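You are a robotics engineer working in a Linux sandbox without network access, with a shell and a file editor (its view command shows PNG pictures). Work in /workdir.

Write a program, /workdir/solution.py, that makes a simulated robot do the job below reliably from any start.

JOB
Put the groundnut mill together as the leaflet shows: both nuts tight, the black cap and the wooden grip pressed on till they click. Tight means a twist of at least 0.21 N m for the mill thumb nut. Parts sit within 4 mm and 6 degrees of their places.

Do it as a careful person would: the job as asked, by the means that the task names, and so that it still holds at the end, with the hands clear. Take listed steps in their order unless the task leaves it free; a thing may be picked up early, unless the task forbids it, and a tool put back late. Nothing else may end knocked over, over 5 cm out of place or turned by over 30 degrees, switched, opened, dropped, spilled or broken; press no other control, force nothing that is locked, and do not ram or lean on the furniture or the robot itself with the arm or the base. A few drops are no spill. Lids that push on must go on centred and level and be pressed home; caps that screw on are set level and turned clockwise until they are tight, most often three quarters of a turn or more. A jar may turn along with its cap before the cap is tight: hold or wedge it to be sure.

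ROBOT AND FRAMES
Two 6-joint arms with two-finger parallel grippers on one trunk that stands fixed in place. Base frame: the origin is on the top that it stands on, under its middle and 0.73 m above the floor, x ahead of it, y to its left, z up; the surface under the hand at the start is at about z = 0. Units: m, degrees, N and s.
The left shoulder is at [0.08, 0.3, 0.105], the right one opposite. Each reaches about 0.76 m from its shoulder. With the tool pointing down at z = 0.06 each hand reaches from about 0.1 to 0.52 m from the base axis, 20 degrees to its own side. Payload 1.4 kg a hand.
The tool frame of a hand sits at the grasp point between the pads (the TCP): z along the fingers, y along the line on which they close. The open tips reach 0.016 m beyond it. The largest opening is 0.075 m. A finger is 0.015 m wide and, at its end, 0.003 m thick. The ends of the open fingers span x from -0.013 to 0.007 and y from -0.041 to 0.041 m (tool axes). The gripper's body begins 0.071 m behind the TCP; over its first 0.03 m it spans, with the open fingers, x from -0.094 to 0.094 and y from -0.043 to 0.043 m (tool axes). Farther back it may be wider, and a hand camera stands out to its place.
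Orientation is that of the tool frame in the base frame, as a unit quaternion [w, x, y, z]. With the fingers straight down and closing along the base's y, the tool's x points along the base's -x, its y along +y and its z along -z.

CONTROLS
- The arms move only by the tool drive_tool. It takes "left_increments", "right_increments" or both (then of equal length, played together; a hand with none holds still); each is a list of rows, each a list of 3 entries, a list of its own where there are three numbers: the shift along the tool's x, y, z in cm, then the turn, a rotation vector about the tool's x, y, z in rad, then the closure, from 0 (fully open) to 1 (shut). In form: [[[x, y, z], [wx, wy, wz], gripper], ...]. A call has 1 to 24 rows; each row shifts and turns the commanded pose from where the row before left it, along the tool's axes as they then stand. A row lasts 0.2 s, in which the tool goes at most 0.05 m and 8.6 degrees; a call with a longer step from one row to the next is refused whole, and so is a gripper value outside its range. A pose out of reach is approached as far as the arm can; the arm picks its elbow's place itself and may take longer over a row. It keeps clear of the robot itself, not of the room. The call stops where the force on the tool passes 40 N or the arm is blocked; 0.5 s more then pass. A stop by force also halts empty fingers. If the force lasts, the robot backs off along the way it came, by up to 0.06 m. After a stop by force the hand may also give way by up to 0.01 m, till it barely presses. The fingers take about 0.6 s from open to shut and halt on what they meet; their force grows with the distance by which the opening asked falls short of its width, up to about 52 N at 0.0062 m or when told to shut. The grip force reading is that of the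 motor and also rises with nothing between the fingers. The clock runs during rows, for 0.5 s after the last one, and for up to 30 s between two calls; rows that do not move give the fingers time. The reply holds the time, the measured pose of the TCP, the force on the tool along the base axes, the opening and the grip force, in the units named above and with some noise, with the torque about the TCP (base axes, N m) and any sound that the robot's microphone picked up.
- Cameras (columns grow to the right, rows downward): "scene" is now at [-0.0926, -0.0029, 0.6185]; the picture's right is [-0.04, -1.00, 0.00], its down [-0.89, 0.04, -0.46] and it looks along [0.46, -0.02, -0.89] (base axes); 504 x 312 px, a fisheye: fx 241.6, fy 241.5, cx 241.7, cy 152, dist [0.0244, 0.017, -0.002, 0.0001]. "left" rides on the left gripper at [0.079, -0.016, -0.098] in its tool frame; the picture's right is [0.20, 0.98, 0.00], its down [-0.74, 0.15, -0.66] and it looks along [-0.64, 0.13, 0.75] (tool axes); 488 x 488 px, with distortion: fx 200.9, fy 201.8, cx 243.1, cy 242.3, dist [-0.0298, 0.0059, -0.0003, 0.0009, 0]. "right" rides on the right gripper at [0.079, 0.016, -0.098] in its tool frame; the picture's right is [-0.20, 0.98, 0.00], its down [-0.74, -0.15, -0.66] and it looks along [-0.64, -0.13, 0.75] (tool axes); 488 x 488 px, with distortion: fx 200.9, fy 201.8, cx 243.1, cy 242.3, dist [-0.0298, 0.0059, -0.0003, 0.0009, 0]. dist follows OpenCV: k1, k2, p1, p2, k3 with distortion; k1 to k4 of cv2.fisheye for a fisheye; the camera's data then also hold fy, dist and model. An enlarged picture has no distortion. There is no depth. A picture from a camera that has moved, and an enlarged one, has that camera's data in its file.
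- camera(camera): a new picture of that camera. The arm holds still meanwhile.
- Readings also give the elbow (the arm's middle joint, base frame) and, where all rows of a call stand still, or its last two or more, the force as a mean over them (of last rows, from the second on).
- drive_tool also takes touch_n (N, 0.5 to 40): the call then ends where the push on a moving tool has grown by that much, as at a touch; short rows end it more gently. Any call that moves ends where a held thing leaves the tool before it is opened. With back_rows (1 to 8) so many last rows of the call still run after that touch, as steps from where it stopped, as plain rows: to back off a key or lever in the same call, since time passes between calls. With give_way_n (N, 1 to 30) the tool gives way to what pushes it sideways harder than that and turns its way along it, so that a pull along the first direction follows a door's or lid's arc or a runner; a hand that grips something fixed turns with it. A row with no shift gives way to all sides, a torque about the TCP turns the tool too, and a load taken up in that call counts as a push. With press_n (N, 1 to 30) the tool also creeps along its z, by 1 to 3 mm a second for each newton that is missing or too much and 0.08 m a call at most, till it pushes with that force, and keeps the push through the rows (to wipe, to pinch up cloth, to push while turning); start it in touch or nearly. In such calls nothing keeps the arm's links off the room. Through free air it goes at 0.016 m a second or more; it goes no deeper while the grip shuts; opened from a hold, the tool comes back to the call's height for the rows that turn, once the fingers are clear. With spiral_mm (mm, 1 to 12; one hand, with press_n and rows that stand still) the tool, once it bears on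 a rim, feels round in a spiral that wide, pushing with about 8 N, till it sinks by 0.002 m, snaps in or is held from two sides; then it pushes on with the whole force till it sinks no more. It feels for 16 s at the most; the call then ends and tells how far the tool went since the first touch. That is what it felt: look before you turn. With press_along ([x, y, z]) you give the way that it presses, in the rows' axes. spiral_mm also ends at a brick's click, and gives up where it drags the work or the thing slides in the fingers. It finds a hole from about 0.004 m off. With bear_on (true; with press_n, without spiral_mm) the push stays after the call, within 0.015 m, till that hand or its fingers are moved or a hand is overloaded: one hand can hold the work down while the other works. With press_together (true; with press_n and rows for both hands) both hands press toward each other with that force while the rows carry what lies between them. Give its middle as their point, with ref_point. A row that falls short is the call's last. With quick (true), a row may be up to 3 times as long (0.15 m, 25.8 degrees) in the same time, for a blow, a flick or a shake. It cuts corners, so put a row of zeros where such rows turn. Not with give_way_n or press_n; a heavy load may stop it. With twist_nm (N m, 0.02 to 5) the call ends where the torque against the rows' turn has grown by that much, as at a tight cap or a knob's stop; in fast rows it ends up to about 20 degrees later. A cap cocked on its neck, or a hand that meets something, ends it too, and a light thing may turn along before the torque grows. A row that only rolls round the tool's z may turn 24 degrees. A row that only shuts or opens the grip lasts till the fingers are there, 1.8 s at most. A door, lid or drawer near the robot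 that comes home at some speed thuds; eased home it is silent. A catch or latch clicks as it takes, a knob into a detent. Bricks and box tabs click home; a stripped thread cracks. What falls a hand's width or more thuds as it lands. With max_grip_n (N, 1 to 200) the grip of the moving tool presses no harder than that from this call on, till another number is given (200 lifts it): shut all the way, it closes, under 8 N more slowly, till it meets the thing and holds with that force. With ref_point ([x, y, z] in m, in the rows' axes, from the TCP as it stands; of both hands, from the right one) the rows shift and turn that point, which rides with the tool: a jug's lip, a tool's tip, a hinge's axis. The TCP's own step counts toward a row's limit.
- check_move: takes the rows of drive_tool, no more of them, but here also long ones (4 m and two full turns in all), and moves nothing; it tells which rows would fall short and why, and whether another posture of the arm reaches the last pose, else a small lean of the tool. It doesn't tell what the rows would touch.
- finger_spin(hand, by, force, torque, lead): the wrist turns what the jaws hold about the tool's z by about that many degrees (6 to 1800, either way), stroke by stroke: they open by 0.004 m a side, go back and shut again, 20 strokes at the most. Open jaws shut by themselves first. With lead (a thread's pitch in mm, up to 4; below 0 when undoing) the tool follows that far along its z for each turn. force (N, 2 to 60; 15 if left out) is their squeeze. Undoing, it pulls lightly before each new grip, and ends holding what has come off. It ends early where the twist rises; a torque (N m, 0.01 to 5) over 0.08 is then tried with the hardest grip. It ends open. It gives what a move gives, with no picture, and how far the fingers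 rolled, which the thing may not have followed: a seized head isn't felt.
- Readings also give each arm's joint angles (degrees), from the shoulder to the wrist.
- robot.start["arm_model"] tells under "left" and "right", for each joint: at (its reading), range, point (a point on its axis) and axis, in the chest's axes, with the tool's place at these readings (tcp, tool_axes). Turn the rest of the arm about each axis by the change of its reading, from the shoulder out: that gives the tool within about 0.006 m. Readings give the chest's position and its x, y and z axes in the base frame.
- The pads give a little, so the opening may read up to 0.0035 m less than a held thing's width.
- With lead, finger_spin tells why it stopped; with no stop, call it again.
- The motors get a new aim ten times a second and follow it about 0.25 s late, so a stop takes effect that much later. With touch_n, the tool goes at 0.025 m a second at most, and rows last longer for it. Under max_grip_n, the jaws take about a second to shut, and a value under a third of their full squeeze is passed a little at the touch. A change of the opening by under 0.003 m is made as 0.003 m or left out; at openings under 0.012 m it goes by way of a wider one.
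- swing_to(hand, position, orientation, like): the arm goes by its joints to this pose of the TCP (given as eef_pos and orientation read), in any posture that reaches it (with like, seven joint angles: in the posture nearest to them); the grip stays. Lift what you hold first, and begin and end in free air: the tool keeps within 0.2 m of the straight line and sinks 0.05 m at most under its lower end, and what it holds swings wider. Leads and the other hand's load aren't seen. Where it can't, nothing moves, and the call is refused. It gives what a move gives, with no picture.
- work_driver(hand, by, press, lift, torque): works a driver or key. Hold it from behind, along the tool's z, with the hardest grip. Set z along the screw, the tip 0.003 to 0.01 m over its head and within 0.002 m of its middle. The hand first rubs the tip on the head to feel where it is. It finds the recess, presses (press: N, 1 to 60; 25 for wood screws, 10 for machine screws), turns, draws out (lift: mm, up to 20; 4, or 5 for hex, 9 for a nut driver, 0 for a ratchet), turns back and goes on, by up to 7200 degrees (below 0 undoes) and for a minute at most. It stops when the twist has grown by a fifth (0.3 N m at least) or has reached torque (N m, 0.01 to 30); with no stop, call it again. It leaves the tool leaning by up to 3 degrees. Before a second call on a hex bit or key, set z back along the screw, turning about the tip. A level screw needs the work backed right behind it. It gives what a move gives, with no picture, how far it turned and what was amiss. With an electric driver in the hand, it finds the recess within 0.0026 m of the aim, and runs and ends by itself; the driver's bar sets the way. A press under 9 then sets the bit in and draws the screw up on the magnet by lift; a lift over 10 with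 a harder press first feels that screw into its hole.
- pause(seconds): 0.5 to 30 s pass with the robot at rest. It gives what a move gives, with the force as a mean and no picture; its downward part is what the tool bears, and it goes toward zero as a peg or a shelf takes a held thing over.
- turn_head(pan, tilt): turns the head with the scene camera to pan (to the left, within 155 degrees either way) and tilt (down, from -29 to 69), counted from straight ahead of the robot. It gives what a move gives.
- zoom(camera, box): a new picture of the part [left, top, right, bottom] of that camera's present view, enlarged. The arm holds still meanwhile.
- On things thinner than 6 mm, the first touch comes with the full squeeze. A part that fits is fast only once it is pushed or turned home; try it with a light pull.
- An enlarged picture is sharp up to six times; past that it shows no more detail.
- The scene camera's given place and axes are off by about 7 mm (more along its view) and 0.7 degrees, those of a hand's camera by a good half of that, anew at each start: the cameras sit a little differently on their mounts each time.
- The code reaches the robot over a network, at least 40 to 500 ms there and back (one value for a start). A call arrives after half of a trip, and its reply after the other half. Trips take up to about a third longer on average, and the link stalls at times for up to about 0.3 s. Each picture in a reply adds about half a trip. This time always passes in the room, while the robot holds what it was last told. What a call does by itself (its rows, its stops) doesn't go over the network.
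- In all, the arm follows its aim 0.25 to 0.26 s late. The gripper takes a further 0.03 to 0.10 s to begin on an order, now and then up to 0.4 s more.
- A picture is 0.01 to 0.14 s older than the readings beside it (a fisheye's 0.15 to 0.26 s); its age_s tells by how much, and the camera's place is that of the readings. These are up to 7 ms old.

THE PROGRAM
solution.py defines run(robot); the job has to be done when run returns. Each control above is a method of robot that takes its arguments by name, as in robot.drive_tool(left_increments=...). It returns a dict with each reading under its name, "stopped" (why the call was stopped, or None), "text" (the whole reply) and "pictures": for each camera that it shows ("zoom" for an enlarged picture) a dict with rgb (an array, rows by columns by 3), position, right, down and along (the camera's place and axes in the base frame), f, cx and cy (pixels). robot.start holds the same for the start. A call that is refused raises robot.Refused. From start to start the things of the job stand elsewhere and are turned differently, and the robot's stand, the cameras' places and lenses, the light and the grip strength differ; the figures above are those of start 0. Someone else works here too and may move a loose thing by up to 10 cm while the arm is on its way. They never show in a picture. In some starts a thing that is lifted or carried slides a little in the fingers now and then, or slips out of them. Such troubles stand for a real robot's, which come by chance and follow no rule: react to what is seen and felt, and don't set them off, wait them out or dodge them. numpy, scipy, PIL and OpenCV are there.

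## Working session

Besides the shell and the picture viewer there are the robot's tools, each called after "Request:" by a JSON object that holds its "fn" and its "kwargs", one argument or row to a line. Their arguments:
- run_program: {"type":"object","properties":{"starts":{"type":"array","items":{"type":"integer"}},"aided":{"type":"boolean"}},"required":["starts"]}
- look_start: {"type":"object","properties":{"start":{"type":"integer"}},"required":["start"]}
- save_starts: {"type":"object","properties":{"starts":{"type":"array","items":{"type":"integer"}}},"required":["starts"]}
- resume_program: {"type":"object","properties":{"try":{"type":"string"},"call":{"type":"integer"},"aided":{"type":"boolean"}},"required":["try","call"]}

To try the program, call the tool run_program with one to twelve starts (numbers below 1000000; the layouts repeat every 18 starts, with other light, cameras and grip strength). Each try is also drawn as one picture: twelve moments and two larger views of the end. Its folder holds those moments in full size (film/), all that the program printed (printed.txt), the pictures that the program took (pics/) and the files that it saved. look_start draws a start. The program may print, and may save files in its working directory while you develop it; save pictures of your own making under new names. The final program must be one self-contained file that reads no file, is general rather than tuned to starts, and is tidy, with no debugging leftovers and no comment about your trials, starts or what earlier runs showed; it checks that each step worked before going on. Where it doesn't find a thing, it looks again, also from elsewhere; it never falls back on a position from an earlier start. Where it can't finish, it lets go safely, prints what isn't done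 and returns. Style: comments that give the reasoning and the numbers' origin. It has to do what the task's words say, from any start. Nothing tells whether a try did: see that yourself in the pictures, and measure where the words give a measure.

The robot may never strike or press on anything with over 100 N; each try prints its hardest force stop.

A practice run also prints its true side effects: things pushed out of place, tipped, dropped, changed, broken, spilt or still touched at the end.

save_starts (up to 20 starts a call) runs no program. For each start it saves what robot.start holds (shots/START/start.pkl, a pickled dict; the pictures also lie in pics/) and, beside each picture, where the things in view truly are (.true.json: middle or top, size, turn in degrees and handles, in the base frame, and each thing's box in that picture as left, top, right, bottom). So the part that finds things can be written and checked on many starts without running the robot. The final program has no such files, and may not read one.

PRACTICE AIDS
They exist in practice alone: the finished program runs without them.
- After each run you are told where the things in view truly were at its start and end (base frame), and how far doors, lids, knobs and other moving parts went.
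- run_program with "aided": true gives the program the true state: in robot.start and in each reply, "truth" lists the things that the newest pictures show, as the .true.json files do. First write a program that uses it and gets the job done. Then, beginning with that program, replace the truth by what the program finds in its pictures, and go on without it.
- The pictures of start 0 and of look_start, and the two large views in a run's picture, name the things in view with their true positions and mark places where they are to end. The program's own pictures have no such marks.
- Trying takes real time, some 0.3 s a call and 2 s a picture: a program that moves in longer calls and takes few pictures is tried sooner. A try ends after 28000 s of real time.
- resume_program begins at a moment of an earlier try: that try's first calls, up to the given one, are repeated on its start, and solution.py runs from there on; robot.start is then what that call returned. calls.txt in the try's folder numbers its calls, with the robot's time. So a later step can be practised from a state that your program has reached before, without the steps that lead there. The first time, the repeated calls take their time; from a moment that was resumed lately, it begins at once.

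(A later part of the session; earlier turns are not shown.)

Request:
{"fn": "run_program", "kwargs": {
  "starts": [50,43,48,47,53,36,28,34,26,21],
  "aided": true
}}

```text
start 50: the program ran to its end; ended at 1833 s after 877 calls; force stops 0; side effects: none; picture: runs/041_start50/film.png
truly, at the start (base frame, m): paste bowl middle [0.393, 0.515, 0.017], turned -100.0 degrees; mill spindle middle [0.513, 0.026, 0.1], turned -86.0 degrees; lower burr middle [0.164, 0.291, 0.008], turned 143.0 degrees; upper burr middle [0.34, -0.036, 0.011], turned 85.0 degrees; feed worm middle [0.302, 0.309, 0.017], turned 28.0 degrees; mill hopper middle [0.211, 0.494, 0.026], turned 160.0 degrees; bridge bar middle [0.258, 0.181, 0.007], turned -83.0 degrees; spacer collar middle [0.506, 0.15, 0.015], turned -162.0 degrees; mill crank middle [0.539, 0.272, 0.021], turned -98.0 degrees; mill thumb nut middle [0.398, 0.099, 0.01], turned -83.0 degrees; mill thumb nut middle [0.347, 0.038, 0.01], turned -113.0 degrees; spindle cap middle [0.322, 0.089, 0.01], turned -83.0 degrees; crank grip middle [0.607, -0.064, 0.014], turned -96.0 degrees; mill stand middle [0.405, 0.27, 0.089], turned -90.0 degrees; burner crown middle [0.475, -0.23, 0.011], turned -90.0 degrees; one-ring cooker middle [0.448, -0.42, 0.04], turned -90.0 degrees
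truly, at the end (base frame, m): paste bowl middle [0.404, 0.268, 0.047], turned -139.0 degrees; mill spindle middle [0.404, 0.269, 0.124], turned 29.0 degrees; lower burr middle [0.404, 0.27, 0.07], turned 136.0 degrees; upper burr middle [0.404, 0.269, 0.088], turned 128.0 degrees; feed worm middle [0.404, 0.269, 0.115], turned 26.0 degrees; mill hopper middle [0.404, 0.269, 0.12], turned 90.0 degrees; bridge bar middle [0.404, 0.269, 0.153], turned -90.0 degrees; spacer collar middle [0.403, 0.269, 0.175], turned 172.0 degrees; mill crank middle [0.402, 0.222, 0.209], turned -91.0 degrees; mill thumb nut middle [0.404, 0.341, 0.169], turned -91.0 degrees; mill thumb nut middle [0.404, 0.197, 0.169], turned -105.0 degrees; spindle cap middle [0.403, 0.268, 0.216], turned 22.0 degrees; crank grip middle [0.401, 0.174, 0.229], turned -141.0 degrees; mill stand middle [0.404, 0.269, 0.089], turned -90.0 degrees; spindle holder middle [0.513, 0.026, 0.023], turned -86.0 degrees; leaflet middle [0.682, 0.217, 0.133], turned -89.0 degrees
837 the left hand's camera does not make out the stand; 847 the left hand's camera does not make out the stand; 857 the left hand's camera does not make out the stand; 867 the left hand's camera does not make out the stand; 877 the left hand's camera does not make out the stand; FAILED at 13

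start 43: the program ran to its end; ended at 1581 s after 815 calls; force stops 0; side effects: none; picture: runs/041_start43/film.png
truly, at the start (base frame, m): paste bowl middle [0.486, 0.328, 0.017], turned -54.0 degrees; mill spindle middle [0.53, -0.115, 0.1], turned -88.0 degrees; lower burr middle [0.345, -0.094, 0.008], turned 8.0 degrees; upper burr middle [0.166, -0.015, 0.011], turned -20.0 degrees; feed worm middle [0.458, -0.143, 0.017], turned -91.0 degrees; mill hopper middle [0.248, 0.302, 0.026], turned 6.0 degrees; bridge bar middle [0.167, 0.099, 0.007], turned 16.0 degrees; spacer collar middle [0.461, -0.096, 0.015], turned 93.0 degrees; mill crank middle [0.526, 0.156, 0.021], turned -60.0 degrees; mill thumb nut middle [0.248, -0.124, 0.01], turned -176.0 degrees; mill thumb nut middle [0.587, -0.271, 0.01], turned -170.0 degrees; spindle cap middle [0.291, -0.245, 0.01], turned 84.0 degrees; crank grip middle [0.343, -0.19, 0.014], turned -144.0 degrees; little burner cap middle [0.475, -0.335, 0.008], turned -90.0 degrees; square pan support middle [0.32, -0.385, 0.023], turned -90.0 degrees; burner crown middle [0.475, -0.43, 0.011], turned -90.0 degrees
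truly, at the end (base frame, m): paste bowl middle [0.405, 0.071, 0.047], turned -75.0 degrees; lower burr middle [0.405, 0.071, 0.07], turned 48.0 degrees; upper burr middle [0.406, 0.071, 0.088], turned 30.0 degrees; feed worm middle [0.405, 0.071, 0.115], turned -42.0 degrees; mill hopper middle [0.405, 0.07, 0.12], turned -89.0 degrees; bridge bar middle [0.404, 0.071, 0.153], turned 90.0 degrees; spacer collar middle [0.405, 0.07, 0.175], turned 132.0 degrees; mill crank middle [0.404, 0.024, 0.209], turned -90.0 degrees; mill thumb nut middle [0.405, -0.002, 0.169], turned -173.0 degrees; mill thumb nut middle [0.405, 0.142, 0.169], turned -98.0 degrees; spindle cap middle [0.405, 0.069, 0.216], turned 74.0 degrees; crank grip middle [0.404, -0.024, 0.229], turned -93.0 degrees
716 the right arm was stopped on its way: stopped in row 5 (righ; DONE

start 48: the program ran to its end; ended at 1576 s after 818 calls; force stops 0; side effects: none; picture: runs/041_start48/film.png
truly, at the start (base frame, m): paste bowl middle [0.477, 0.326, 0.017], turned -121.0 degrees; mill spindle middle [0.528, -0.113, 0.1], turned -87.0 degrees; lower burr middle [0.339, -0.196, 0.008], turned -26.0 degrees; upper burr middle [0.248, -0.164, 0.011], turned -90.0 degrees; feed worm middle [0.322, -0.108, 0.017], turned -17.0 degrees; mill hopper middle [0.219, 0.302, 0.026], turned 168.0 degrees; bridge bar middle [0.229, 0.086, 0.007], turned 141.0 degrees; spacer collar middle [0.49, -0.223, 0.015], turned -56.0 degrees; mill crank middle [0.516, 0.17, 0.021], turned -71.0 degrees; mill thumb nut middle [0.108, 0.029, 0.01], turned -21.0 degrees; mill thumb nut middle [0.613, -0.209, 0.01], turned 25.0 degrees; spindle cap middle [0.416, -0.127, 0.01], turned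 133.0 degrees; crank grip middle [0.27, -0.035, 0.014], turned -29.0 degrees; little burner cap middle [0.475, -0.335, 0.008], turned -90.0 degrees; square pan support middle [0.32, -0.385, 0.023], turned -90.0 degrees; burner crown middle [0.475, -0.43, 0.011], turned -90.0 degrees
truly, at the end (base frame, m): paste bowl middle [0.406, 0.071, 0.047], turned -142.0 degrees; lower burr middle [0.405, 0.071, 0.07], turned -7.0 degrees; upper burr middle [0.405, 0.071, 0.088], turned -49.0 degrees; feed worm middle [0.405, 0.07, 0.115], turned -8.0 degrees; mill hopper middle [0.405, 0.07, 0.12], turned 90.0 degrees; bridge bar middle [0.406, 0.07, 0.153], turned 90.0 degrees; spacer collar middle [0.405, 0.07, 0.175], turned 41.0 degrees; mill crank middle [0.405, 0.023, 0.209], turned -91.0 degrees; mill thumb nut middle [0.405, -0.002, 0.169], turned 58.0 degrees; mill thumb nut middle [0.405, 0.142, 0.169], turned 105.0 degrees; spindle cap middle [0.406, 0.069, 0.216], turned 113.0 degrees; crank grip middle [0.404, -0.024, 0.229], turned -117.0 degrees
DONE

start 47: the program ran to its end; ended at 1963 s after 855 calls; force stops 0; side effects: none; picture: runs/041_start47/film.png
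truly, at the start (base frame, m): paste bowl middle [0.411, 0.241, 0.017], turned -88.0 degrees; mill spindle middle [0.448, -0.272, 0.1], turned -87.0 degrees; lower burr middle [0.181, -0.175, 0.008], turned 170.0 degrees; upper burr middle [0.244, -0.279, 0.011], turned -8.0 degrees; feed worm middle [0.298, -0.104, 0.017], turned -23.0 degrees; mill hopper middle [0.186, 0.196, 0.026], turned -3.0 degrees; bridge bar middle [0.144, 0.039, 0.007], turned -115.0 degrees; spacer collar middle [0.299, 0.037, 0.015], turned -134.0 degrees; mill crank middle [0.527, 0.059, 0.021], turned -102.0 degrees; mill thumb nut middle [0.469, -0.146, 0.01], turned -159.0 degrees; mill thumb nut middle [0.371, -0.267, 0.01], turned -88.0 degrees; spindle cap middle [0.547, -0.059, 0.01], turned 8.0 degrees; crank grip middle [0.238, -0.024, 0.014], turned -19.0 degrees; spindle holder middle [0.448, -0.272, 0.023], turned -87.0 degrees; square pan support middle [0.32, -0.435, 0.023], turned -90.0 degrees; little burner cap middle [0.475, -0.385, 0.008], turned -90.0 degrees
truly, at the end (base frame, m): paste bowl middle [0.406, 0.02, 0.047], turned -108.0 degrees; lower burr middle [0.405, 0.02, 0.07], turned -160.0 degrees; upper burr middle [0.405, 0.02, 0.088], turned 7.0 degrees; feed worm middle [0.406, 0.02, 0.115], turned 7.0 degrees; mill hopper middle [0.406, 0.019, 0.12], turned -90.0 degrees; bridge bar middle [0.406, 0.02, 0.153], turned -90.0 degrees; spacer collar middle [0.405, 0.019, 0.175], turned -86.0 degrees; mill crank middle [0.407, -0.027, 0.209], turned -88.0 degrees; mill thumb nut middle [0.405, -0.052, 0.169], turned -158.0 degrees; mill thumb nut middle [0.405, 0.092, 0.169], turned -79.0 degrees; spindle cap middle [0.405, 0.018, 0.216], turned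 -58.0 degrees; crank grip middle [0.409, -0.075, 0.229], turned -121.0 degrees
245 the bridge has slipped out of the fingers; 753 the grip has slipped out of the fingers; DONE

start 53: the program ran to its end; ended at 848 s after 421 calls; force stops 0; side effects: none; picture: runs/041_start53/film.png
truly, at the start (base frame, m): paste bowl middle [0.494, 0.271, 0.017], turned 113.0 degrees; mill spindle middle [0.51, -0.102, 0.1], turned -76.0 degrees; lower burr middle [0.382, -0.225, 0.008], turned -170.0 degrees; upper burr middle [0.285, -0.242, 0.011], turned -104.0 degrees; feed worm middle [0.177, -0.156, 0.017], turned 44.0 degrees; mill hopper middle [0.296, 0.298, 0.026], turned -133.0 degrees; bridge bar middle [0.195, 0.018, 0.007], turned -137.0 degrees; spacer collar middle [0.301, -0.029, 0.015], turned -42.0 degrees; mill crank middle [0.535, 0.105, 0.021], turned -79.0 degrees; mill thumb nut middle [0.279, -0.101, 0.01], turned -102.0 degrees; mill thumb nut middle [0.534, -0.201, 0.01], turned -133.0 degrees; spindle cap middle [0.406, -0.115, 0.01], turned -178.0 degrees; crank grip middle [0.243, -0.155, 0.014], turned 172.0 degrees; little burner cap middle [0.475, -0.335, 0.008], turned -90.0 degrees; square pan support middle [0.32, -0.385, 0.023], turned -90.0 degrees; burner crown middle [0.475, -0.43, 0.011], turned -90.0 degrees
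truly, at the end (base frame, m): 
288 the nut has slipped out of the fingers; 414 the nut is not where it was; 421 no arm can bring the nut from where it lies; 421 no arm can bring the nut from where it lies; 421 no arm can bring the nut from where it lies; 421 no arm can bring the nut from where it lies; 421 no arm can bring the nut from where it lies; 421 no arm can bring the nut from where it lies; 421 no arm can bring the nut from where it lies; 421 no arm can bring the nut from where it lies; 421 no arm can bring the nut from where it lies; 421 no arm can bring the nut from where it lies; 421 no arm can bring the nut from where it lies; 421 no arm can bring the nut from where it lies; 421 no arm can bring the nut from where it lies; FAILED at 8

start 36: the program ran to its end; ended at 1661 s after 827 calls; force stops 0; side effects: none; picture: runs/041_start36/film.png
truly, at the start (base frame, m): paste bowl middle [0.405, 0.283, 0.017], turned -98.0 degrees; mill spindle middle [0.418, -0.19, 0.1], turned -92.0 degrees; lower burr middle [0.153, -0.037, 0.008], turned 146.0 degrees; upper burr middle [0.243, -0.178, 0.011], turned -37.0 degrees; feed worm middle [0.384, -0.265, 0.017], turned 147.0 degrees; mill hopper middle [0.219, 0.271, 0.026], turned -176.0 degrees; bridge bar middle [0.127, 0.089, 0.007], turned 143.0 degrees; spacer collar middle [0.243, -0.285, 0.015], turned 36.0 degrees; mill crank middle [0.477, 0.083, 0.021], turned 99.0 degrees; mill thumb nut middle [0.346, -0.145, 0.01], turned -18.0 degrees; mill thumb nut middle [0.45, -0.318, 0.01], turned 32.0 degrees; spindle cap middle [0.256, -0.098, 0.01], turned -14.0 degrees; crank grip middle [0.603, -0.266, 0.014], turned -25.0 degrees; little burner cap middle [0.425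, -0.385, 0.008], turned -90.0 degrees; spindle holder middle [0.418, -0.19, 0.023], turned -92.0 degrees; burner crown middle [0.425, -0.48, 0.011], turned -90.0 degrees
truly, at the end (base frame, m): paste bowl middle [0.356, 0.02, 0.047], turned -129.0 degrees; lower burr middle [0.355, 0.02, 0.07], turned 167.0 degrees; upper burr middle [0.355, 0.02, 0.088], turned -20.0 degrees; feed worm middle [0.354, 0.02, 0.115], turned 81.0 degrees; mill hopper middle [0.356, 0.02, 0.12], turned 90.0 degrees; bridge bar middle [0.354, 0.02, 0.153], turned 90.0 degrees; spacer collar middle [0.353, 0.02, 0.175], turned 49.0 degrees; mill crank middle [0.354, -0.027, 0.209], turned -89.0 degrees; mill thumb nut middle [0.355, 0.092, 0.169], turned -42.0 degrees; mill thumb nut middle [0.355, -0.052, 0.169], turned 48.0 degrees; spindle cap middle [0.353, 0.019, 0.216], turned 136.0 degrees; crank grip middle [0.354, -0.075, 0.229], turned 176.0 degrees
115 the lower burr has slipped out of the fingers; DONE

start 28: the program ran to its end; ended at 1640 s after 787 calls; force stops 0; side effects: none; picture: runs/041_start28/film.png
truly, at the start (base frame, m): paste bowl middle [0.463, 0.531, 0.017], turned 78.0 degrees; mill spindle middle [0.521, 0.027, 0.1], turned -80.0 degrees; lower burr middle [0.23, 0.159, 0.008], turned 179.0 degrees; upper burr middle [0.204, 0.249, 0.011], turned 75.0 degrees; feed worm middle [0.404, -0.02, 0.017], turned 65.0 degrees; mill hopper middle [0.157, 0.476, 0.026], turned 85.0 degrees; bridge bar middle [0.232, 0.33, 0.007], turned -172.0 degrees; spacer collar middle [0.221, 0.038, 0.015], turned -146.0 degrees; mill crank middle [0.458, 0.415, 0.021], turned 172.0 degrees; mill thumb nut middle [0.306, 0.104,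 0.01], turned -126.0 degrees; mill thumb nut middle [0.53, 0.113, 0.01], turned 22.0 degrees; spindle cap middle [0.198, -0.018, 0.01], turned 143.0 degrees; crank grip middle [0.084, 0.116, 0.013], turned 175.0 degrees; mill stand middle [0.405, 0.27, 0.089], turned -90.0 degrees; burner crown middle [0.475, -0.23, 0.011], turned -90.0 degrees; one-ring cooker middle [0.448, -0.42, 0.04], turned -90.0 degrees
truly, at the end (base frame, m): paste bowl middle [0.405, 0.269, 0.047], turned 48.0 degrees; mill spindle middle [0.406, 0.269, 0.124], turned 29.0 degrees; lower burr middle [0.405, 0.27, 0.07], turned 115.0 degrees; upper burr middle [0.406, 0.269, 0.088], turned 70.0 degrees; feed worm middle [0.406, 0.27, 0.115], turned 123.0 degrees; mill hopper middle [0.405, 0.269, 0.12], turned -90.0 degrees; bridge bar middle [0.406, 0.27, 0.153], turned -90.0 degrees; spacer collar middle [0.406, 0.269, 0.175], turned -88.0 degrees; mill crank middle [0.405, 0.223, 0.209], turned -91.0 degrees; mill thumb nut middle [0.405, 0.198, 0.169], turned -121.0 degrees; mill thumb nut middle [0.405, 0.342, 0.169], turned 105.0 degrees; spindle cap middle [0.406, 0.268, 0.216], turned -94.0 degrees; crank grip middle [0.405, 0.175, 0.229], turned 152.0 degrees
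279 the bridge has slipped out of the fingers; 586 the crank lies otherwise than it seemed; DONE

start 34: the program ran to its end; ended at 2295 s after 1108 calls; force stops 2, the hardest at 40 N; side effects: none; picture: runs/041_start34/film.png
truly, at the start (base frame, m): paste bowl middle [0.415, 0.504, 0.017], turned -118.0 degrees; mill spindle middle [0.43, 0.064, 0.1], turned -70.0 degrees; lower burr middle [0.177, 0.112, 0.008], turned 53.0 degrees; upper burr middle [0.288, 0.095, 0.011], turned 27.0 degrees; feed worm middle [0.169, 0.279, 0.017], turned -91.0 degrees; mill hopper middle [0.206, 0.495, 0.026], turned -24.0 degrees; bridge bar middle [0.292, 0.275, 0.007], turned -81.0 degrees; spacer collar middle [0.528, 0.136, 0.015], turned -143.0 degrees; mill crank middle [0.524, 0.315, 0.021], turned -91.0 degrees; mill thumb nut middle [0.393, -0.042, 0.01], turned -53.0 degrees; mill thumb nut middle [0.194, 0.227, 0.01], turned 147.0 degrees; spindle cap middle [0.177, 0.006, 0.01], turned -103.0 degrees; crank grip middle [0.265, -0.005, 0.014], turned 112.0 degrees; mill stand middle [0.405, 0.27, 0.089], turned -90.0 degrees; burner crown middle [0.475, -0.23, 0.011], turned -90.0 degrees; one-ring cooker middle [0.448, -0.42, 0.04], turned -90.0 degrees
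truly, at the end (base frame, m): paste bowl middle [0.426, 0.292, 0.047], turned -157.0 degrees; mill spindle middle [0.427, 0.291, 0.124], turned 26.0 degrees; lower burr middle [0.427, 0.292, 0.07], turned -175.0 degrees; upper burr middle [0.427, 0.292, 0.088], turned 59.0 degrees; feed worm middle [0.427, 0.291, 0.115], turned -84.0 degrees; mill hopper middle [0.427, 0.292, 0.12], turned -98.0 degrees; bridge bar middle [0.427, 0.291, 0.153], turned -97.0 degrees; spacer collar middle [0.427, 0.291, 0.175], turned -138.0 degrees; mill crank middle [0.423, 0.244, 0.208], turned -94.0 degrees; mill thumb nut middle [0.435, 0.363, 0.169], turned -34.0 degrees; mill thumb nut middle [0.417, 0.221, 0.169], turned 139.0 degrees; spindle cap middle [0.427, 0.289, 0.216], turned 5.0 degrees; crank grip middle [0.42, 0.196, 0.229], turned 148.0 degrees; spindle holder middle [0.431, 0.064, 0.023], turned -70.0 degrees; mill stand middle [0.426, 0.292, 0.089], turned -97.0 degrees; leaflet middle [0.678, 0.295, 0.133], turned -91.0 degrees
191 the left arm was stopped on its way: stopped in row 6 (left ; 192 the left arm was stopped on its way: stopped in row 8 (left ; 289 no arm can bring the bridge from where it lies; 493 the nut does not get tight; 1108 a pose is out of the right arm's reach; 1108 a pose is out of the right arm's reach; 1108 a pose is out of the right arm's reach; 1108 a pose is out of the right arm's reach; 1108 a pose is out of the right arm's reach; FAILED at 13

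start 26: the program ran to its end; ended at 1699 s after 890 calls; force stops 0; side effects: none; picture: runs/041_start26/film.png
truly, at the start (base frame, m): paste bowl middle [0.485, 0.282, 0.017], turned -143.0 degrees; mill spindle middle [0.525, -0.12, 0.1], turned -95.0 degrees; lower burr middle [0.198, 0.106, 0.008], turned 29.0 degrees; upper burr middle [0.204, -0.15, 0.011], turned 6.0 degrees; feed worm middle [0.498, 0.041, 0.017], turned -94.0 degrees; mill hopper middle [0.22, 0.269, 0.026], turned 58.0 degrees; bridge bar middle [0.22, -0.013, 0.007], turned 20.0 degrees; spacer collar middle [0.358, -0.201, 0.015], turned -161.0 degrees; mill crank middle [0.547, 0.088, 0.021], turned -88.0 degrees; mill thumb nut middle [0.415, -0.187, 0.01], turned 92.0 degrees; mill thumb nut middle [0.438, -0.091, 0.01], turned -77.0 degrees; spindle cap middle [0.295, -0.208, 0.01], turned -94.0 degrees; crank grip middle [0.507, -0.226, 0.014], turned 69.0 degrees; little burner cap middle [0.475, -0.335, 0.008], turned -90.0 degrees; square pan support middle [0.32, -0.385, 0.023], turned -90.0 degrees; burner crown middle [0.475, -0.43, 0.011], turned -90.0 degrees
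truly, at the end (base frame, m): paste bowl middle [0.406, 0.069, 0.047], turned -164.0 degrees; lower burr middle [0.405, 0.07, 0.07], turned 147.0 degrees; upper burr middle [0.405, 0.07, 0.088], turned 20.0 degrees; feed worm middle [0.405, 0.07, 0.115], turned -90.0 degrees; mill hopper middle [0.405, 0.07, 0.12], turned -90.0 degrees; bridge bar middle [0.404, 0.07, 0.153], turned -90.0 degrees; spacer collar middle [0.405, 0.069, 0.175], turned -133.0 degrees; mill crank middle [0.405, 0.023, 0.209], turned -88.0 degrees; mill thumb nut middle [0.405, -0.002, 0.169], turned 96.0 degrees; mill thumb nut middle [0.405, 0.142, 0.169], turned -105.0 degrees; spindle cap middle [0.404, 0.068, 0.216], turned -76.0 degrees; crank grip middle [0.407, -0.025, 0.229], turned 160.0 degrees
735 the left hand's camera does not make out the stand; 754 the left hand's camera does not make out the stand; 776 the left hand's camera does not make out the stand; DONE

start 21: the program ran to its end; ended at 1490 s after 777 calls; force stops 0; side effects: none; picture: runs/041_start21/film.png
truly, at the start (base frame, m): paste bowl middle [0.472, 0.343, 0.017], turned -78.0 degrees; mill spindle middle [0.49, -0.079, 0.1], turned -95.0 degrees; lower burr middle [0.313, -0.049, 0.008], turned -95.0 degrees; upper burr middle [0.185, -0.014, 0.011], turned -85.0 degrees; feed worm middle [0.282, 0.119, 0.017], turned 10.0 degrees; mill hopper middle [0.295, 0.369, 0.026], turned -179.0 degrees; bridge bar middle [0.223, 0.22, 0.007], turned 137.0 degrees; spacer collar middle [0.409, -0.097, 0.015], turned 131.0 degrees; mill crank middle [0.517, 0.055, 0.021], turned 73.0 degrees; mill thumb nut middle [0.57, -0.194, 0.01], turned -109.0 degrees; mill thumb nut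 middle [0.367, -0.185, 0.01], turned 74.0 degrees; spindle cap middle [0.417, -0.195, 0.01], turned -77.0 degrees; crank grip middle [0.492, -0.198, 0.014], turned -99.0 degrees; little burner cap middle [0.475, -0.285, 0.008], turned -90.0 degrees; square pan support middle [0.32, -0.335, 0.023], turned -90.0 degrees; burner crown middle [0.475, -0.38, 0.011], turned -90.0 degrees
truly, at the end (base frame, m): paste bowl middle [0.406, 0.12, 0.047], turned -107.0 degrees; lower burr middle [0.405, 0.121, 0.07], turned -66.0 degrees; upper burr middle [0.406, 0.12, 0.088], turned -43.0 degrees; feed worm middle [0.406, 0.12, 0.115], turned 10.0 degrees; mill hopper middle [0.405, 0.12, 0.12], turned 90.0 degrees; bridge bar middle [0.406, 0.12, 0.153], turned 90.0 degrees; spacer collar middle [0.405, 0.119, 0.175], turned 138.0 degrees; mill crank middle [0.406, 0.072, 0.209], turned -90.0 degrees; mill thumb nut middle [0.405, 0.192, 0.169], turned -60.0 degrees; mill thumb nut middle [0.405, 0.048, 0.169], turned 39.0 degrees; spindle cap middle [0.406, 0.118, 0.216], turned 72.0 degrees; crank grip middle [0.406, 0.024, 0.229], turned -127.0 degrees
417 the nut is not where it was; DONE
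```

```bash
cd /workdir/dev; cat lg; echo ---50; W=200 ./lg 041_start50 815 850 'sag|learn|see_handle|second_eye' | cut -c1-170 | head -70
```

```text
#!/bin/bash
# lg RUN [from] [to] [grep -v pattern]
d=$(ls -d /workdir/runs/$1* | head -1)
awk -F'[][]' -v a=${2:-0} -v b=${3:-99999} '$2+0>=a && $2+0<=b' $d/log.txt | grep -Ev "${4:-  drive|get_bearings|see_hold|travel|   sag}" | sed 's/  */ /g' | cut -c1-${W:-170}
---50
[815] HANDLE [-0.2 -0.51 20.63] [ 0.13 3.12 -0.66] [403, 222, 209] yaw -91 tilt 3
[816] drive r 3 [416.8 164.6 213.4] F [-5 -6 2] M [-0.04 0.13 0.04] o 74.5 g 1 
[817] get_bearings stand sup 0.62 d [-0.28 0.1 -0.15] r [0.06 0.03 0.01]
[818] HANDLE [ 0.82 -0.76 11.33] [-1.6 2.89 -0.87] [402, 222, 209] yaw -91 tilt 3
[819] drive r 2 [416.5 164.9 213.9] F [-3 -5 0] M [-0.05 0.06 0.04] o 74.5 g 0 
[820] drive r 1 [416.9 165.1 213.6] F [-1 -1 1] M [-0.06 0.15 -0.02] o 70.5 g 60 heard: snap
[821] get_bearings stand sup 0.61 d [ 0.28 -0.39 0.16] r [ 0.03 -0.05 -0.04]
[822] HANDLE [-0.62 -0.46 11.38] [ 0.29 2.8 -1.03] [402, 222, 209] yaw -91 tilt 3
[823] drive r 3 [419.5 163.6 213.7] F [-5 -4 0] M [ 0.01 -0.09 -0.01] o 70.5 g 60 
[824] drive r 1 [419.2 163.7 213.9] F [-1 0 1] M [ 0. -0.02 0.02] o 75.1 g 0 
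[825] drive r 2 [418.4 164.5 212.9] F [-2 -2 2] M [-0.04 0.06 0.01] o 75.1 g 0 
[826] drive r 7 [414.1 120.6 204.7] F [ 4 5 -2] M [0. 0.01 0.01] o 75.1 g 0 
[827] drive r 24 [405.8 43. 265.6] F [-5 -5 -7] M [ 0.01 -0.13 0.06] o 75.1 g 0 
[828] drive r 12 [282.4 49.7 261.2] F [5 7 6] M [ 0.09 -0.03 0.07] o 75.1 g 0 
[828] travel right q [57. 66. 32. 95. 1. -2.] t 4.8
[829] get_bearings stand sup 0.60 d [ 0.13 -1.85 -2.46] r [0.01 0.71 0.16]
[829] get_bearings stand sup 0.62 d [ 0. -0.15 -0.09] r [ 0.02 -0.01 0.02]
[830] HANDLE [-115.53 -46.94 125.55] [ 0.05 2.62 -1.7 ] [402, 222, 209] yaw -91 tilt 3
[830] FORK left 2 astray -2 head -60 tilt 46
[831] drive r 23 [ 295.6 -298.5 533.1] F [0 2 2] M [0. 0.11 0.01] o 75.1 g 0 
[831] travel right q [ 2. 131. 76. 40. -2. 0.] t 3.1
[832] drive l 20 [397.5 175.9 281.5] F [-3 0 -4] M [ 0.03 -0.06 0.07] o 41.5 g 0 
[833] drive l 1 [396.9 175.2 281.5] F [-6 0 -6] M [ 0.02 -0.04 0.02] o 50.5 g 0 
[833] travel left q [ -9. 85. 56. 88. -35. 39.] t 3.4
[834] get_bearings stand sup 0.52 d [-0.95 -0.51 -2.16] r [-0.83 0.27 -0.93]
[835] get_bearings stand sup 0.52 d [ 0.54 -3.56 -4.58] r [-0.38 0.79 -1.43]
[835] get_bearings stand sup 0.55 d [0.53 1.04 0.8 ] r [-0.28 0.34 -0.1 ]
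[836] get_bearings stand sup 0.52 d [-1.08 -6.47 -7.58] r [ 1.73 -1.62 -2.37]
[836] get_bearings stand sup 0.52 d [-0.12 0.51 0.31] r [-0.15 -0.01 -0.39]
[837] get_bearings stand sup 0.50 d [ 2.77 -1.48 -3.82] r [-3.12 3.87 -0.6 ]
[837] get_bearings stand sup 0.58 d [0.5 0.28 0.17] r [-0.11 0.26 -0.05]
[837] TROUBLE the left hand's camera does not make out the stand 
[838] drive l 15 [340.2 272.8 254.8] F [3 0 5] M [-0.04 0.11 -0.1 ] o 50.5 g 0 
[838] travel left q [ -5. 102. 74. 85. -1. -3.] t 2.6
[839] get_bearings stand sup 0.58 d [0.47 1.42 0.12] r [0.07 0.16 0.16]
[840] drive l 4 [334.9 273.1 254.7] F [-3 -1 -5] M [ 0.06 -0.07 0.07] o 50.5 g 0 
[840] travel left q [ -4. 101. 73. 87. -2. -2.] t 2.4
[841] get_bearings stand sup 0.56 d [-1.06 -0.28 -0.19] r [-0.07 -0.23 0.05]
[842] HANDLE [-47.61 -91.12 71.85] [ 0.41 2.23 -3.03] [402, 222, 209] yaw -91 tilt 3
[842] FORK left 2 astray -3 head -60 tilt 46
[843] drive l 19 [398.9 181. 284.6] F [-6 0 -6] M [0.07 0.07 0.09] o 50.5 g 0 
[843] travel left q [ -8. 85. 56. 87. -35. 38.] t 2.6
[844] get_bearings stand sup 0.49 d [-0.68 -1.95 -2.74] r [-0.24 -0.06 -0.03]
[844] get_bearings stand sup 0.52 d [ 0.28 -0.42 -0.4 ] r [ 0.07 0.09 -0.06]
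[845] get_bearings stand sup 0.58 d [ 1.93 -4.79 -6.25] r [-1.2 0.75 -1.88]
[845] get_bearings stand sup 0.56 d [0.64 0.65 2.05] r [0.17 0.69 0.48]
[846] get_bearings stand sup 0.59 d [-1.84 -5.47 -4.98] r [ 2.08 -1.91 -2.15]
[846] get_bearings stand sup 0.53 d [ 0.18 -0.15 -0.14] r [ 0.06 0.04 -0.03]
[847] get_bearings stand sup 0.40 d [ 13.95 -10.38 -2.22] r [ 1.14 -3.3 0.35]
[847] get_bearings stand sup 0.41 d [ 0.77 -0.62 -2.96] r [-0.11 -0.3 0.04]
[847] get_bearings stand sup 0.39 d [-0.51 -0.65 -0.65] r [ 0.11 -0.32 -0.17]
[847] TROUBLE the left hand's camera does not make out the stand 
[848] drive l 19 [339.2 273.4 255.7] F [4 0 4] M [ 0.01 0.05 -0.06] o 50.5 g 0 
[848] travel left q [ -4. 101. 73. 86. -1. -3.] t 3.6
[849] get_bearings stand sup 0.57 d [0.35 0.57 0.1 ] r [0.1 0.11 0.11]
[850] drive l 4 [334.3 274.5 255.5] F [ 3 -1 0] M [-0.05 -0.04 0.05] o 50.5 g 0 
[850] travel left q [ -4. 102. 73. 87. -1. -3.] t 2.5
```

```bash
cd /workdir/dev; echo ---53; W=900 ./lg 041_start53 278 300 'sag|learn|see_handle|second_eye|get_bear' | cut -c1-600 | head -30; W=900 ./lg 041_start53 400 421 'sag|learn|see_handle|second_eye|get_bear' | cut -c1-600 | head -40
```

```text
---53
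[278] sight nut sup 0.49 d [-0.61 -0.33 -1.47] r [-0.17 0.52 0.03]
[278] sight nut sup 0.47 d [-1.22 -0.35 -1.1 ] r [-0.02 -0.36 -0.01]
[278] sight nut sup 0.41 d [ 0.11 -0.3 -1.94] r [-0.22 0.46 0. ]
[278] reconsider nut sup 0.49 d [-0.09 -0.01 0.05] r [-0.07 0.34 -0.02]
[278] reconsider nut sup 0.21 d [-0.63 -0.08 0.59] r [ 0.23 0.19 -2.33]
[278] reconsider nut sup 0.16 d [ 0.02 0.05 -0.03] r [-0.01 0.01 0.24]
[278] reconsider nut sup 0.22 d [-0.23 0.05 0.3 ] r [-0.15 -0.01 0.03]
[278] reconsider nut sup 0.49 d [-0.08 -0.02 0.04] r [-0.06 0.36 -0.01]
[279] drive r 4 [ 533.6 -199.9 41.3] F [1 1 3] M [-0.07 0.09 0.03] o 47.3 g 0 
[280] sight nut sup 0.47 d [ 0.2 -1.62 -0.1 ] r [-0. 0.09 -0. ]
[280] sight nut sup 0.38 d [ 0.08 -1.63 -0.04] r [ 0.04 -0.27 -0.02]
[280] sight nut sup 0.38 d [ 0.61 -1.61 -0.42] r [-0.08 0.14 -0.02]
[281] drive r 4 {'touch_n': 25} [ 533.6 -203.1 17.9] F [1 0 3] M [0.04 0.09 0.01] o 47.3 g 0 
[282] sight nut sup 0.50 d [-0.5 0.7 0.04] r [-0.08 0.06 0. ]
[282] sight nut sup 0.40 d [-0.8 0.67 0.15] r [ 0.07 -0.43 0.07]
[282] sight nut sup 0.33 d [ 0.04 0.72 -0.25] r [-0.04 0.11 -0.01]
[283] drive r 2 [ 533.3 -202.8 14.9] F [-8 -2 0] M [0.02 0.05 0.02] o 47.3 g 0 
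[284] drive r 2 [ 535. -201.9 16. ] F [-8 -3 0] M [ 0.1 -0.01 -0.02] o 47.3 g 0 
[285] drive r 2 [ 532.7 -202.3 14.7] F [7 1 2] M [0.1 0.07 0.08] o 47.3 g 0 
[286] drive r 2 [ 532.7 -202.3 15. ] F [6 2 0] M [0.05 0.06 0.02] o 47.3 g 0 
[287] drive r 1 [ 532. -201.8 14.7] F [6 1 0] M [0.03 0.04 0.05] o 28.6 g 50 
[288] drive r 7 [ 527.5 -202.8 70.7] F [2 0 0] M [-0.02 -0.01 0.03] o 0.0 g 39 7 (right hand): the held thing left the tool 
[288] TROUBLE the nut has slipped out of the fingers 
[289] drive r 1 [ 527.6 -203. 70.6] F [ 1 -1 0] M [0.02 0. 0.01] o 12.0 g 0 
[289] === TAKE nut left merit 0.98 at [284.19 -97.12 9.49] head -60 tilt 22 -> head -30 tilt 22 pt [ 0. 0. 13.] twist 0 skew 0 SEAT
[290] drive r 23 [ 298.2 -299.7 533.1] F [0 3 4] M [-0.01 0.1 -0.05] o 12.0 g 0 
[290] travel right q [ 0. 130. 75. 40. 0. -1.] t 3.1
[291] drive l 24 [271.5 -83. 101.2] F [-4 8 -2] M [ 0. -0.09 -0.04] o 41.8 g 0 
[292] drive l 6 [278.6 -99.3 64.1] F [0 2 2] M [ 0.07 0. -0.02] o 41.8 g 0 
[293] drive l 1 [278.2 -99.2 62. ] F [ 2 -3 2] M [0.06 0.02 0.01] o 46.8 g 0 
[400] drive l 15 [350.1 105.3 259. ] F [ 5 -2 5] M [0.1 0.09 0.09] o 43.7 g 0 
[400] travel left q [-33. 88. 60. 84. -1. -2.] t 2.2
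[401] RISE nut -0.7 sup 0.66 TRUE [279, -101, 10] yaw -102 tilt 0 [534, -202, 10] yaw -133 tilt 0
[401] #### saved 8 cpu 107
[402] drive l 21 [296.6 299.2 534.5] F [-1 -2 3] M [-0.02 0.1 -0.03] o 43.7 g 0 
[402] travel left q [ -3. 130. 75. 40. 3. 2.] t 3.5
[408] SURVEY [409.88 74.29] [('holder', [516, -97]), ('crank', [541, 110]), ('grip', [248, -151]), ('collar', [306, -25]), ('cap', [412, -110]), ('nut', [529, -242])]
[408] TRUTH [('paste bowl', [406, 71, 47], 0), ('mill spindle', [406, 70, 124], 0), ('lower burr', [406, 71, 70], 0), ('upper burr', [406, 71, 88], 0), ('feed worm', [405, 70, 115], 0), ('mill hopper', [406, 71, 120], 0), ('bridge bar', [405, 71, 153], 0), ('spacer collar', [301, -29, 15], 0), ('mill crank', [535, 105, 21], 0), ('mill thumb nut', [279, -101, 10], 0), ('mill thumb nut', [534, -202, 10], 0), ('spindle cap', [406, -115, 10], 0), ('crank grip', [243, -155, 14], 87), ('spindle holder', [510, -102, 23], 0), ('little burner cap', [475, -335, 8], 0), ('burner crown', [475, -430, 11], 
[408] === TAKE nut right merit 0.95 at [ 528.99 -242.19 9.5 ] head 10 tilt 34 -> head 40 tilt 34 pt [ 0. 0. 13.] twist 0 skew 0 SEAT
[409] drive r 23 [ 521.4 -251.3 59.2] F [-2 -1 1] M [ 0.09 -0.06 0. ] o 12.0 g 0 
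[410] drive r 1 [ 520.7 -251.3 58.4] F [-6 -1 0] M [ 0.07 -0.08 0.01] o 46.9 g 0 
[410] travel right q [ 6. 65. 79. 45. -0. -2.] t 5.9
[411] sight nut sup 0.36 d [ 4.49 -2.09 -6.94] r [ 0.25 -0.42 0.03]
[411] sight nut sup 0.34 d [ 3.43 -2.19 -5.74] r [ 0.13 -0.17 -0.02]
[411] sight nut sup 0.38 d [ 5.19 -2.05 -7.83] r [ 0.14 0.29 -0.01]
[411] reconsider nut sup 0.38 d [ 0.16 0.03 -0.09] r [ 0.18 -0.39 0.02]
[411] reconsider nut sup 0.28 d [-0.38 -0.02 0.23] r [-0.02 -0.4 -0.54]
[411] reconsider nut sup 0.23 d [ 0.99 0.04 -0.62] r [-0.06 0. -1.69]
[411] reconsider nut sup 0.49 d [-4.58 0.27 2.88] r [ 0.02 -0.18 -0.01]
[411] reconsider nut sup 0.37 d [ 0.14 0.03 -0.06] r [ 0.2 -0.29 0.05]
[412] drive r 4 [ 528.7 -249.5 35.8] F [0 0 3] M [-0.03 0.07 -0.07] o 46.9 g 0 
[413] drive r 2 [ 527. -249.1 33.6] F [-4 -1 1] M [-0.02 0.04 -0.06] o 46.9 g 0 
[414] sight nut sup 0.29 d [ 3.46 -0.17 -1.78] r [-0.02 -0.28 -0.03]
[414] sight nut sup 0.30 d [-0.42 -0.37 0.47] r [-0.03 -0.05 -0.01]
[414] sight nut sup 0.28 d [ 4.16 -0.15 -2.06] r [-0.07 0.1 -0. ]
[414] TROUBLE the nut is not where it was 
[415] drive r 23 [ 296.3 -303.4 531.6] F [1 3 2] M [-0.07 -0.09 -0.04] o 46.9 g 0 
[415] travel right q [ -1. 130. 75. 40. -1. 1.] t 3.2
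[421] SURVEY [409.88 74.29] [('holder', [516, -97]), ('crank', [541, 110]), ('grip', [248, -151]), ('collar', [306, -25]), ('cap', [412, -110]), ('nut', [534, -245])]
[421] TRUTH [('paste bowl', [406, 71, 47], 0), ('mill spindle', [406, 70, 124], 0), ('lower burr', [406, 71, 70], 0), ('upper burr', [406, 71, 88], 0), ('feed worm', [405, 70, 115], 0), ('mill hopper', [406, 71, 120], 0), ('bridge bar', [405, 71, 153], 0), ('spacer collar', [301, -29, 15], 0), ('mill crank', [535, 105, 21], 0), ('mill thumb nut', [279, -101, 10], 0), ('mill thumb nut', [534, -202, 10], 0), ('spindle cap', [406, -115, 10], 0), ('crank grip', [243, -155, 14], 87), ('spindle holder', [510, -102, 23], 0), ('little burner cap', [475, -335, 8], 0), ('burner crown', [475, -430, 11], 
[421] TROUBLE no arm can bring the nut from where it lies 
[421] TROUBLE no arm can bring the nut from where it lies 
[421] TROUBLE no arm can bring the nut from where it lies 
[421] TROUBLE no arm can bring the nut from where it lies 
[421] TROUBLE no arm can bring the nut from where it lies 
[421] TROUBLE no arm can bring the nut from where it lies 
[421] TROUBLE no arm can bring the nut from where it lies 
[421] TROUBLE no arm can bring the nut from where it lies 
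[421] TROUBLE no arm can bring the nut from where it lies 
[421] TROUBLE no arm can bring the nut from where it lies 
```

```bash
cd /workdir/dev; echo ---34; W=250 ./lg 041_start34 170 200 'sag|learn|see_handle|second_eye' | cut -c1-220 | head -60
```

```text
---34
[170] drive l 16 [-79.6 277.2 846.8] F [ 1 0 -4] M [-0.1 0.07 0.05] o 74.5 g 0 
[171] drive r 24 [379.2 122.5 291.1] F [-5 -6 -7] M [ 0.07 -0.08 -0.1 ] o 42.2 g 0 
[172] drive r 15 [166. 274.9 83.2] F [-1 -6 -2] M [ 0.04 -0.01 -0.08] o 42.2 g 0 
[172] travel right q [ 77. 43. 42. 52. 15. -17.] t 6.5
[173] sight worm sup 0.87 d [-6.79 3.39 4.84] r [ 0.19 0.12 -0. ]
[174] drive r 4 [167.7 276.4 57.5] F [-3 -9 0] M [-0.1 -0.05 0. ] o 42.2 g 0 
[175] drive r 2 [168.9 277.1 58.8] F [-2 -5 0] M [-0.11 0. -0.01] o 42.2 g 0 
[176] sight worm sup 0.88 d [ 3.22 -0.34 0.68] r [ 0.18 0.21 -0. ]
[177] drive r 4 {'touch_n': 25} [171.2 278.3 30.3] F [-1 0 3] M [-0.07 0.01 -0.05] o 42.2 g 0 
[178] sight worm sup 0.81 d [-0.35 0.31 -0.52] r [ 0.06 0. -0. ]
[179] drive r 2 [170.8 277.6 26.2] F [-3 -8 0] M [-0.04 0.01 -0.11] o 42.2 g 0 
[180] drive r 1 [171.7 279. 26.9] F [-2 -2 1] M [ 0.01 0. -0.07] o 23.5 g 52 
[181] drive r 7 [170.5 275.3 81.3] F [-2 -3 -5] M [ 0.08 0. -0.03] o 23.5 g 53 
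[182] see_hold worm sup 0.38 d [-0.02 0.01 0.29] r [ 2.33 1.94 -2.26]
[182] see_hold worm sup 0.28 d [-4.43 1.84 8.29] r [ 8.79 7.15 -10.28]
[182] see_hold worm sup 0.34 d [-4.58 1.28 7.93] r [ 5.1 11.25 -6.95]
[182] see_hold worm sup 0.33 d [-4.61 1.24 8.01] r [ 5.22 11.39 -7.14]
[183] drive r 16 [319.8 54.3 63. ] F [ 4 5 -1] M [-0.07 0.06 0.05] o 23.5 g 54 
[183] travel right q [ 51. 78. 101. 24. 9. -2.] t 6.8
[184] see_hold worm sup 0.39 d [-2.72 0.75 2.77] r [ 1.98 3.65 -1.96]
[184] see_hold worm sup 0.37 d [ 0.18 -0.48 -22.8 ] r [-5.32 12.53 8.12]
[184] see_hold worm sup 0.34 d [-2.59 1.43 3.07] r [ 1.13 7.13 -1.37]
[184] see_hold worm sup 0.24 d [ -5.8 0.67 -12.03] r [ 1.42 23.15 -3. ]
[185] drive r 3 [314.7 49.1 45.6] F [ 4 5 -1] M [-0.06 0.04 -0.09] o 23.5 g 53 
[186] drive r 6 {'touch_n': 20} [316.8 48.6 26. ] F [-1 1 2] M [-0.05 0.1 -0.11] o 23.5 g 53 
[187] drive r 1 [317.4 49.8 26.6] F [1 1 3] M [-0.1 0.08 -0.06] o 42.2 g 0 
[188] drive r 6 [317.4 48.6 68.3] F [-1 0 -4] M [ 0.08 -0.07 0. ] o 42.2 g 0 
[188] === TAKE worm left merit 0.69 at [320. 50. 17.] head -40 tilt 28 -> head -1 tilt 28 pt [ 0. 0. 22.] twist 0 skew 0 SEAT
[189] drive r 24 [ 303.9 -295.8 528.3] F [ 0 1 -4] M [-0.07 -0.11 0.03] o 42.2 g 0 
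[190] drive r 3 [ 295.5 -304.1 533.6] F [1 4 2] M [-0.03 -0.07 -0.07] o 42.2 g 0 
[190] travel right q [ -1. 130. 75. 41. -0. 1.] t 5.2
[191] drive l 24 [ 0.4 282.7 848.1] F [ 2 -11 -3] M [-0.06 0.09 0.07] o 74.5 g 0 6 (left hand): the force on the tool passed its limit at 40 N (the readings are from after the stop) 
[191] TROUBLE the left arm was stopped on its way: stopped in row 6 (left hand): the force on the tool passed its limit at 40 N (the readings are from after the stop) 
[191] === TAKE worm left merit 0.69 at [320. 50. 17.] head -20 tilt 28 -> head -1 tilt 28 pt [ 0. 0. 22.] twist 0 skew 0 SEAT
[192] drive l 24 [ -2.5 289.8 847.9] F [ 1 -6 -2] M [-0.05 0.08 0.09] o 74.5 g 0 8 (left hand): the force on the tool passed its limit at 40 N (the readings are from after the stop) 
[192] TROUBLE the left arm was stopped on its way: stopped in row 8 (left hand): the force on the tool passed its limit at 40 N (the readings are from after the stop) 
[192] === TAKE worm left merit 0.69 at [320. 50. 17.] head -60 tilt 28 -> head -1 tilt 28 pt [ 0. 0. 22.] twist 0 skew 0 SEAT
[193] drive l 24 [ 57. 257.6 848.3] F [0 0 2] M [0.02 0.06 0.02] o 74.5 g 0 
[194] drive l 24 [144. 301.2 839.5] F [1 1 1] M [-0.06 -0.05 -0.02] o 74.5 g 0 
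[195] drive l 17 [298.4 299.1 534. ] F [ 1 -2 4] M [-0.06 -0.09 0.04] o 74.5 g 0 
[196] drive l 23 [325.8 57. 79.1] F [-2 2 1] M [ 0.02 -0.07 0.1 ] o 42.5 g 0 
[196] travel left q [-41. 84. 96. 52. -8. 21.] t 16.6
[197] sight worm sup 0.81 d [-5.14 -6.64 1.82] r [-0.29 0.16 -0. ]
[198] drive l 4 [321.9 47.6 57.1] F [0 1 2] M [ 0.03 0.06 -0.09] o 42.5 g 0 
[199] sight worm sup 0.80 d [0.24 0.24 0.33] r [-0.09 0.05 0. ]
[200] drive l 5 {'touch_n': 25} [321.5 48.5 25.9] F [0 0 4] M [0.04 0.06 0.05] o 42.5 g 0 
```

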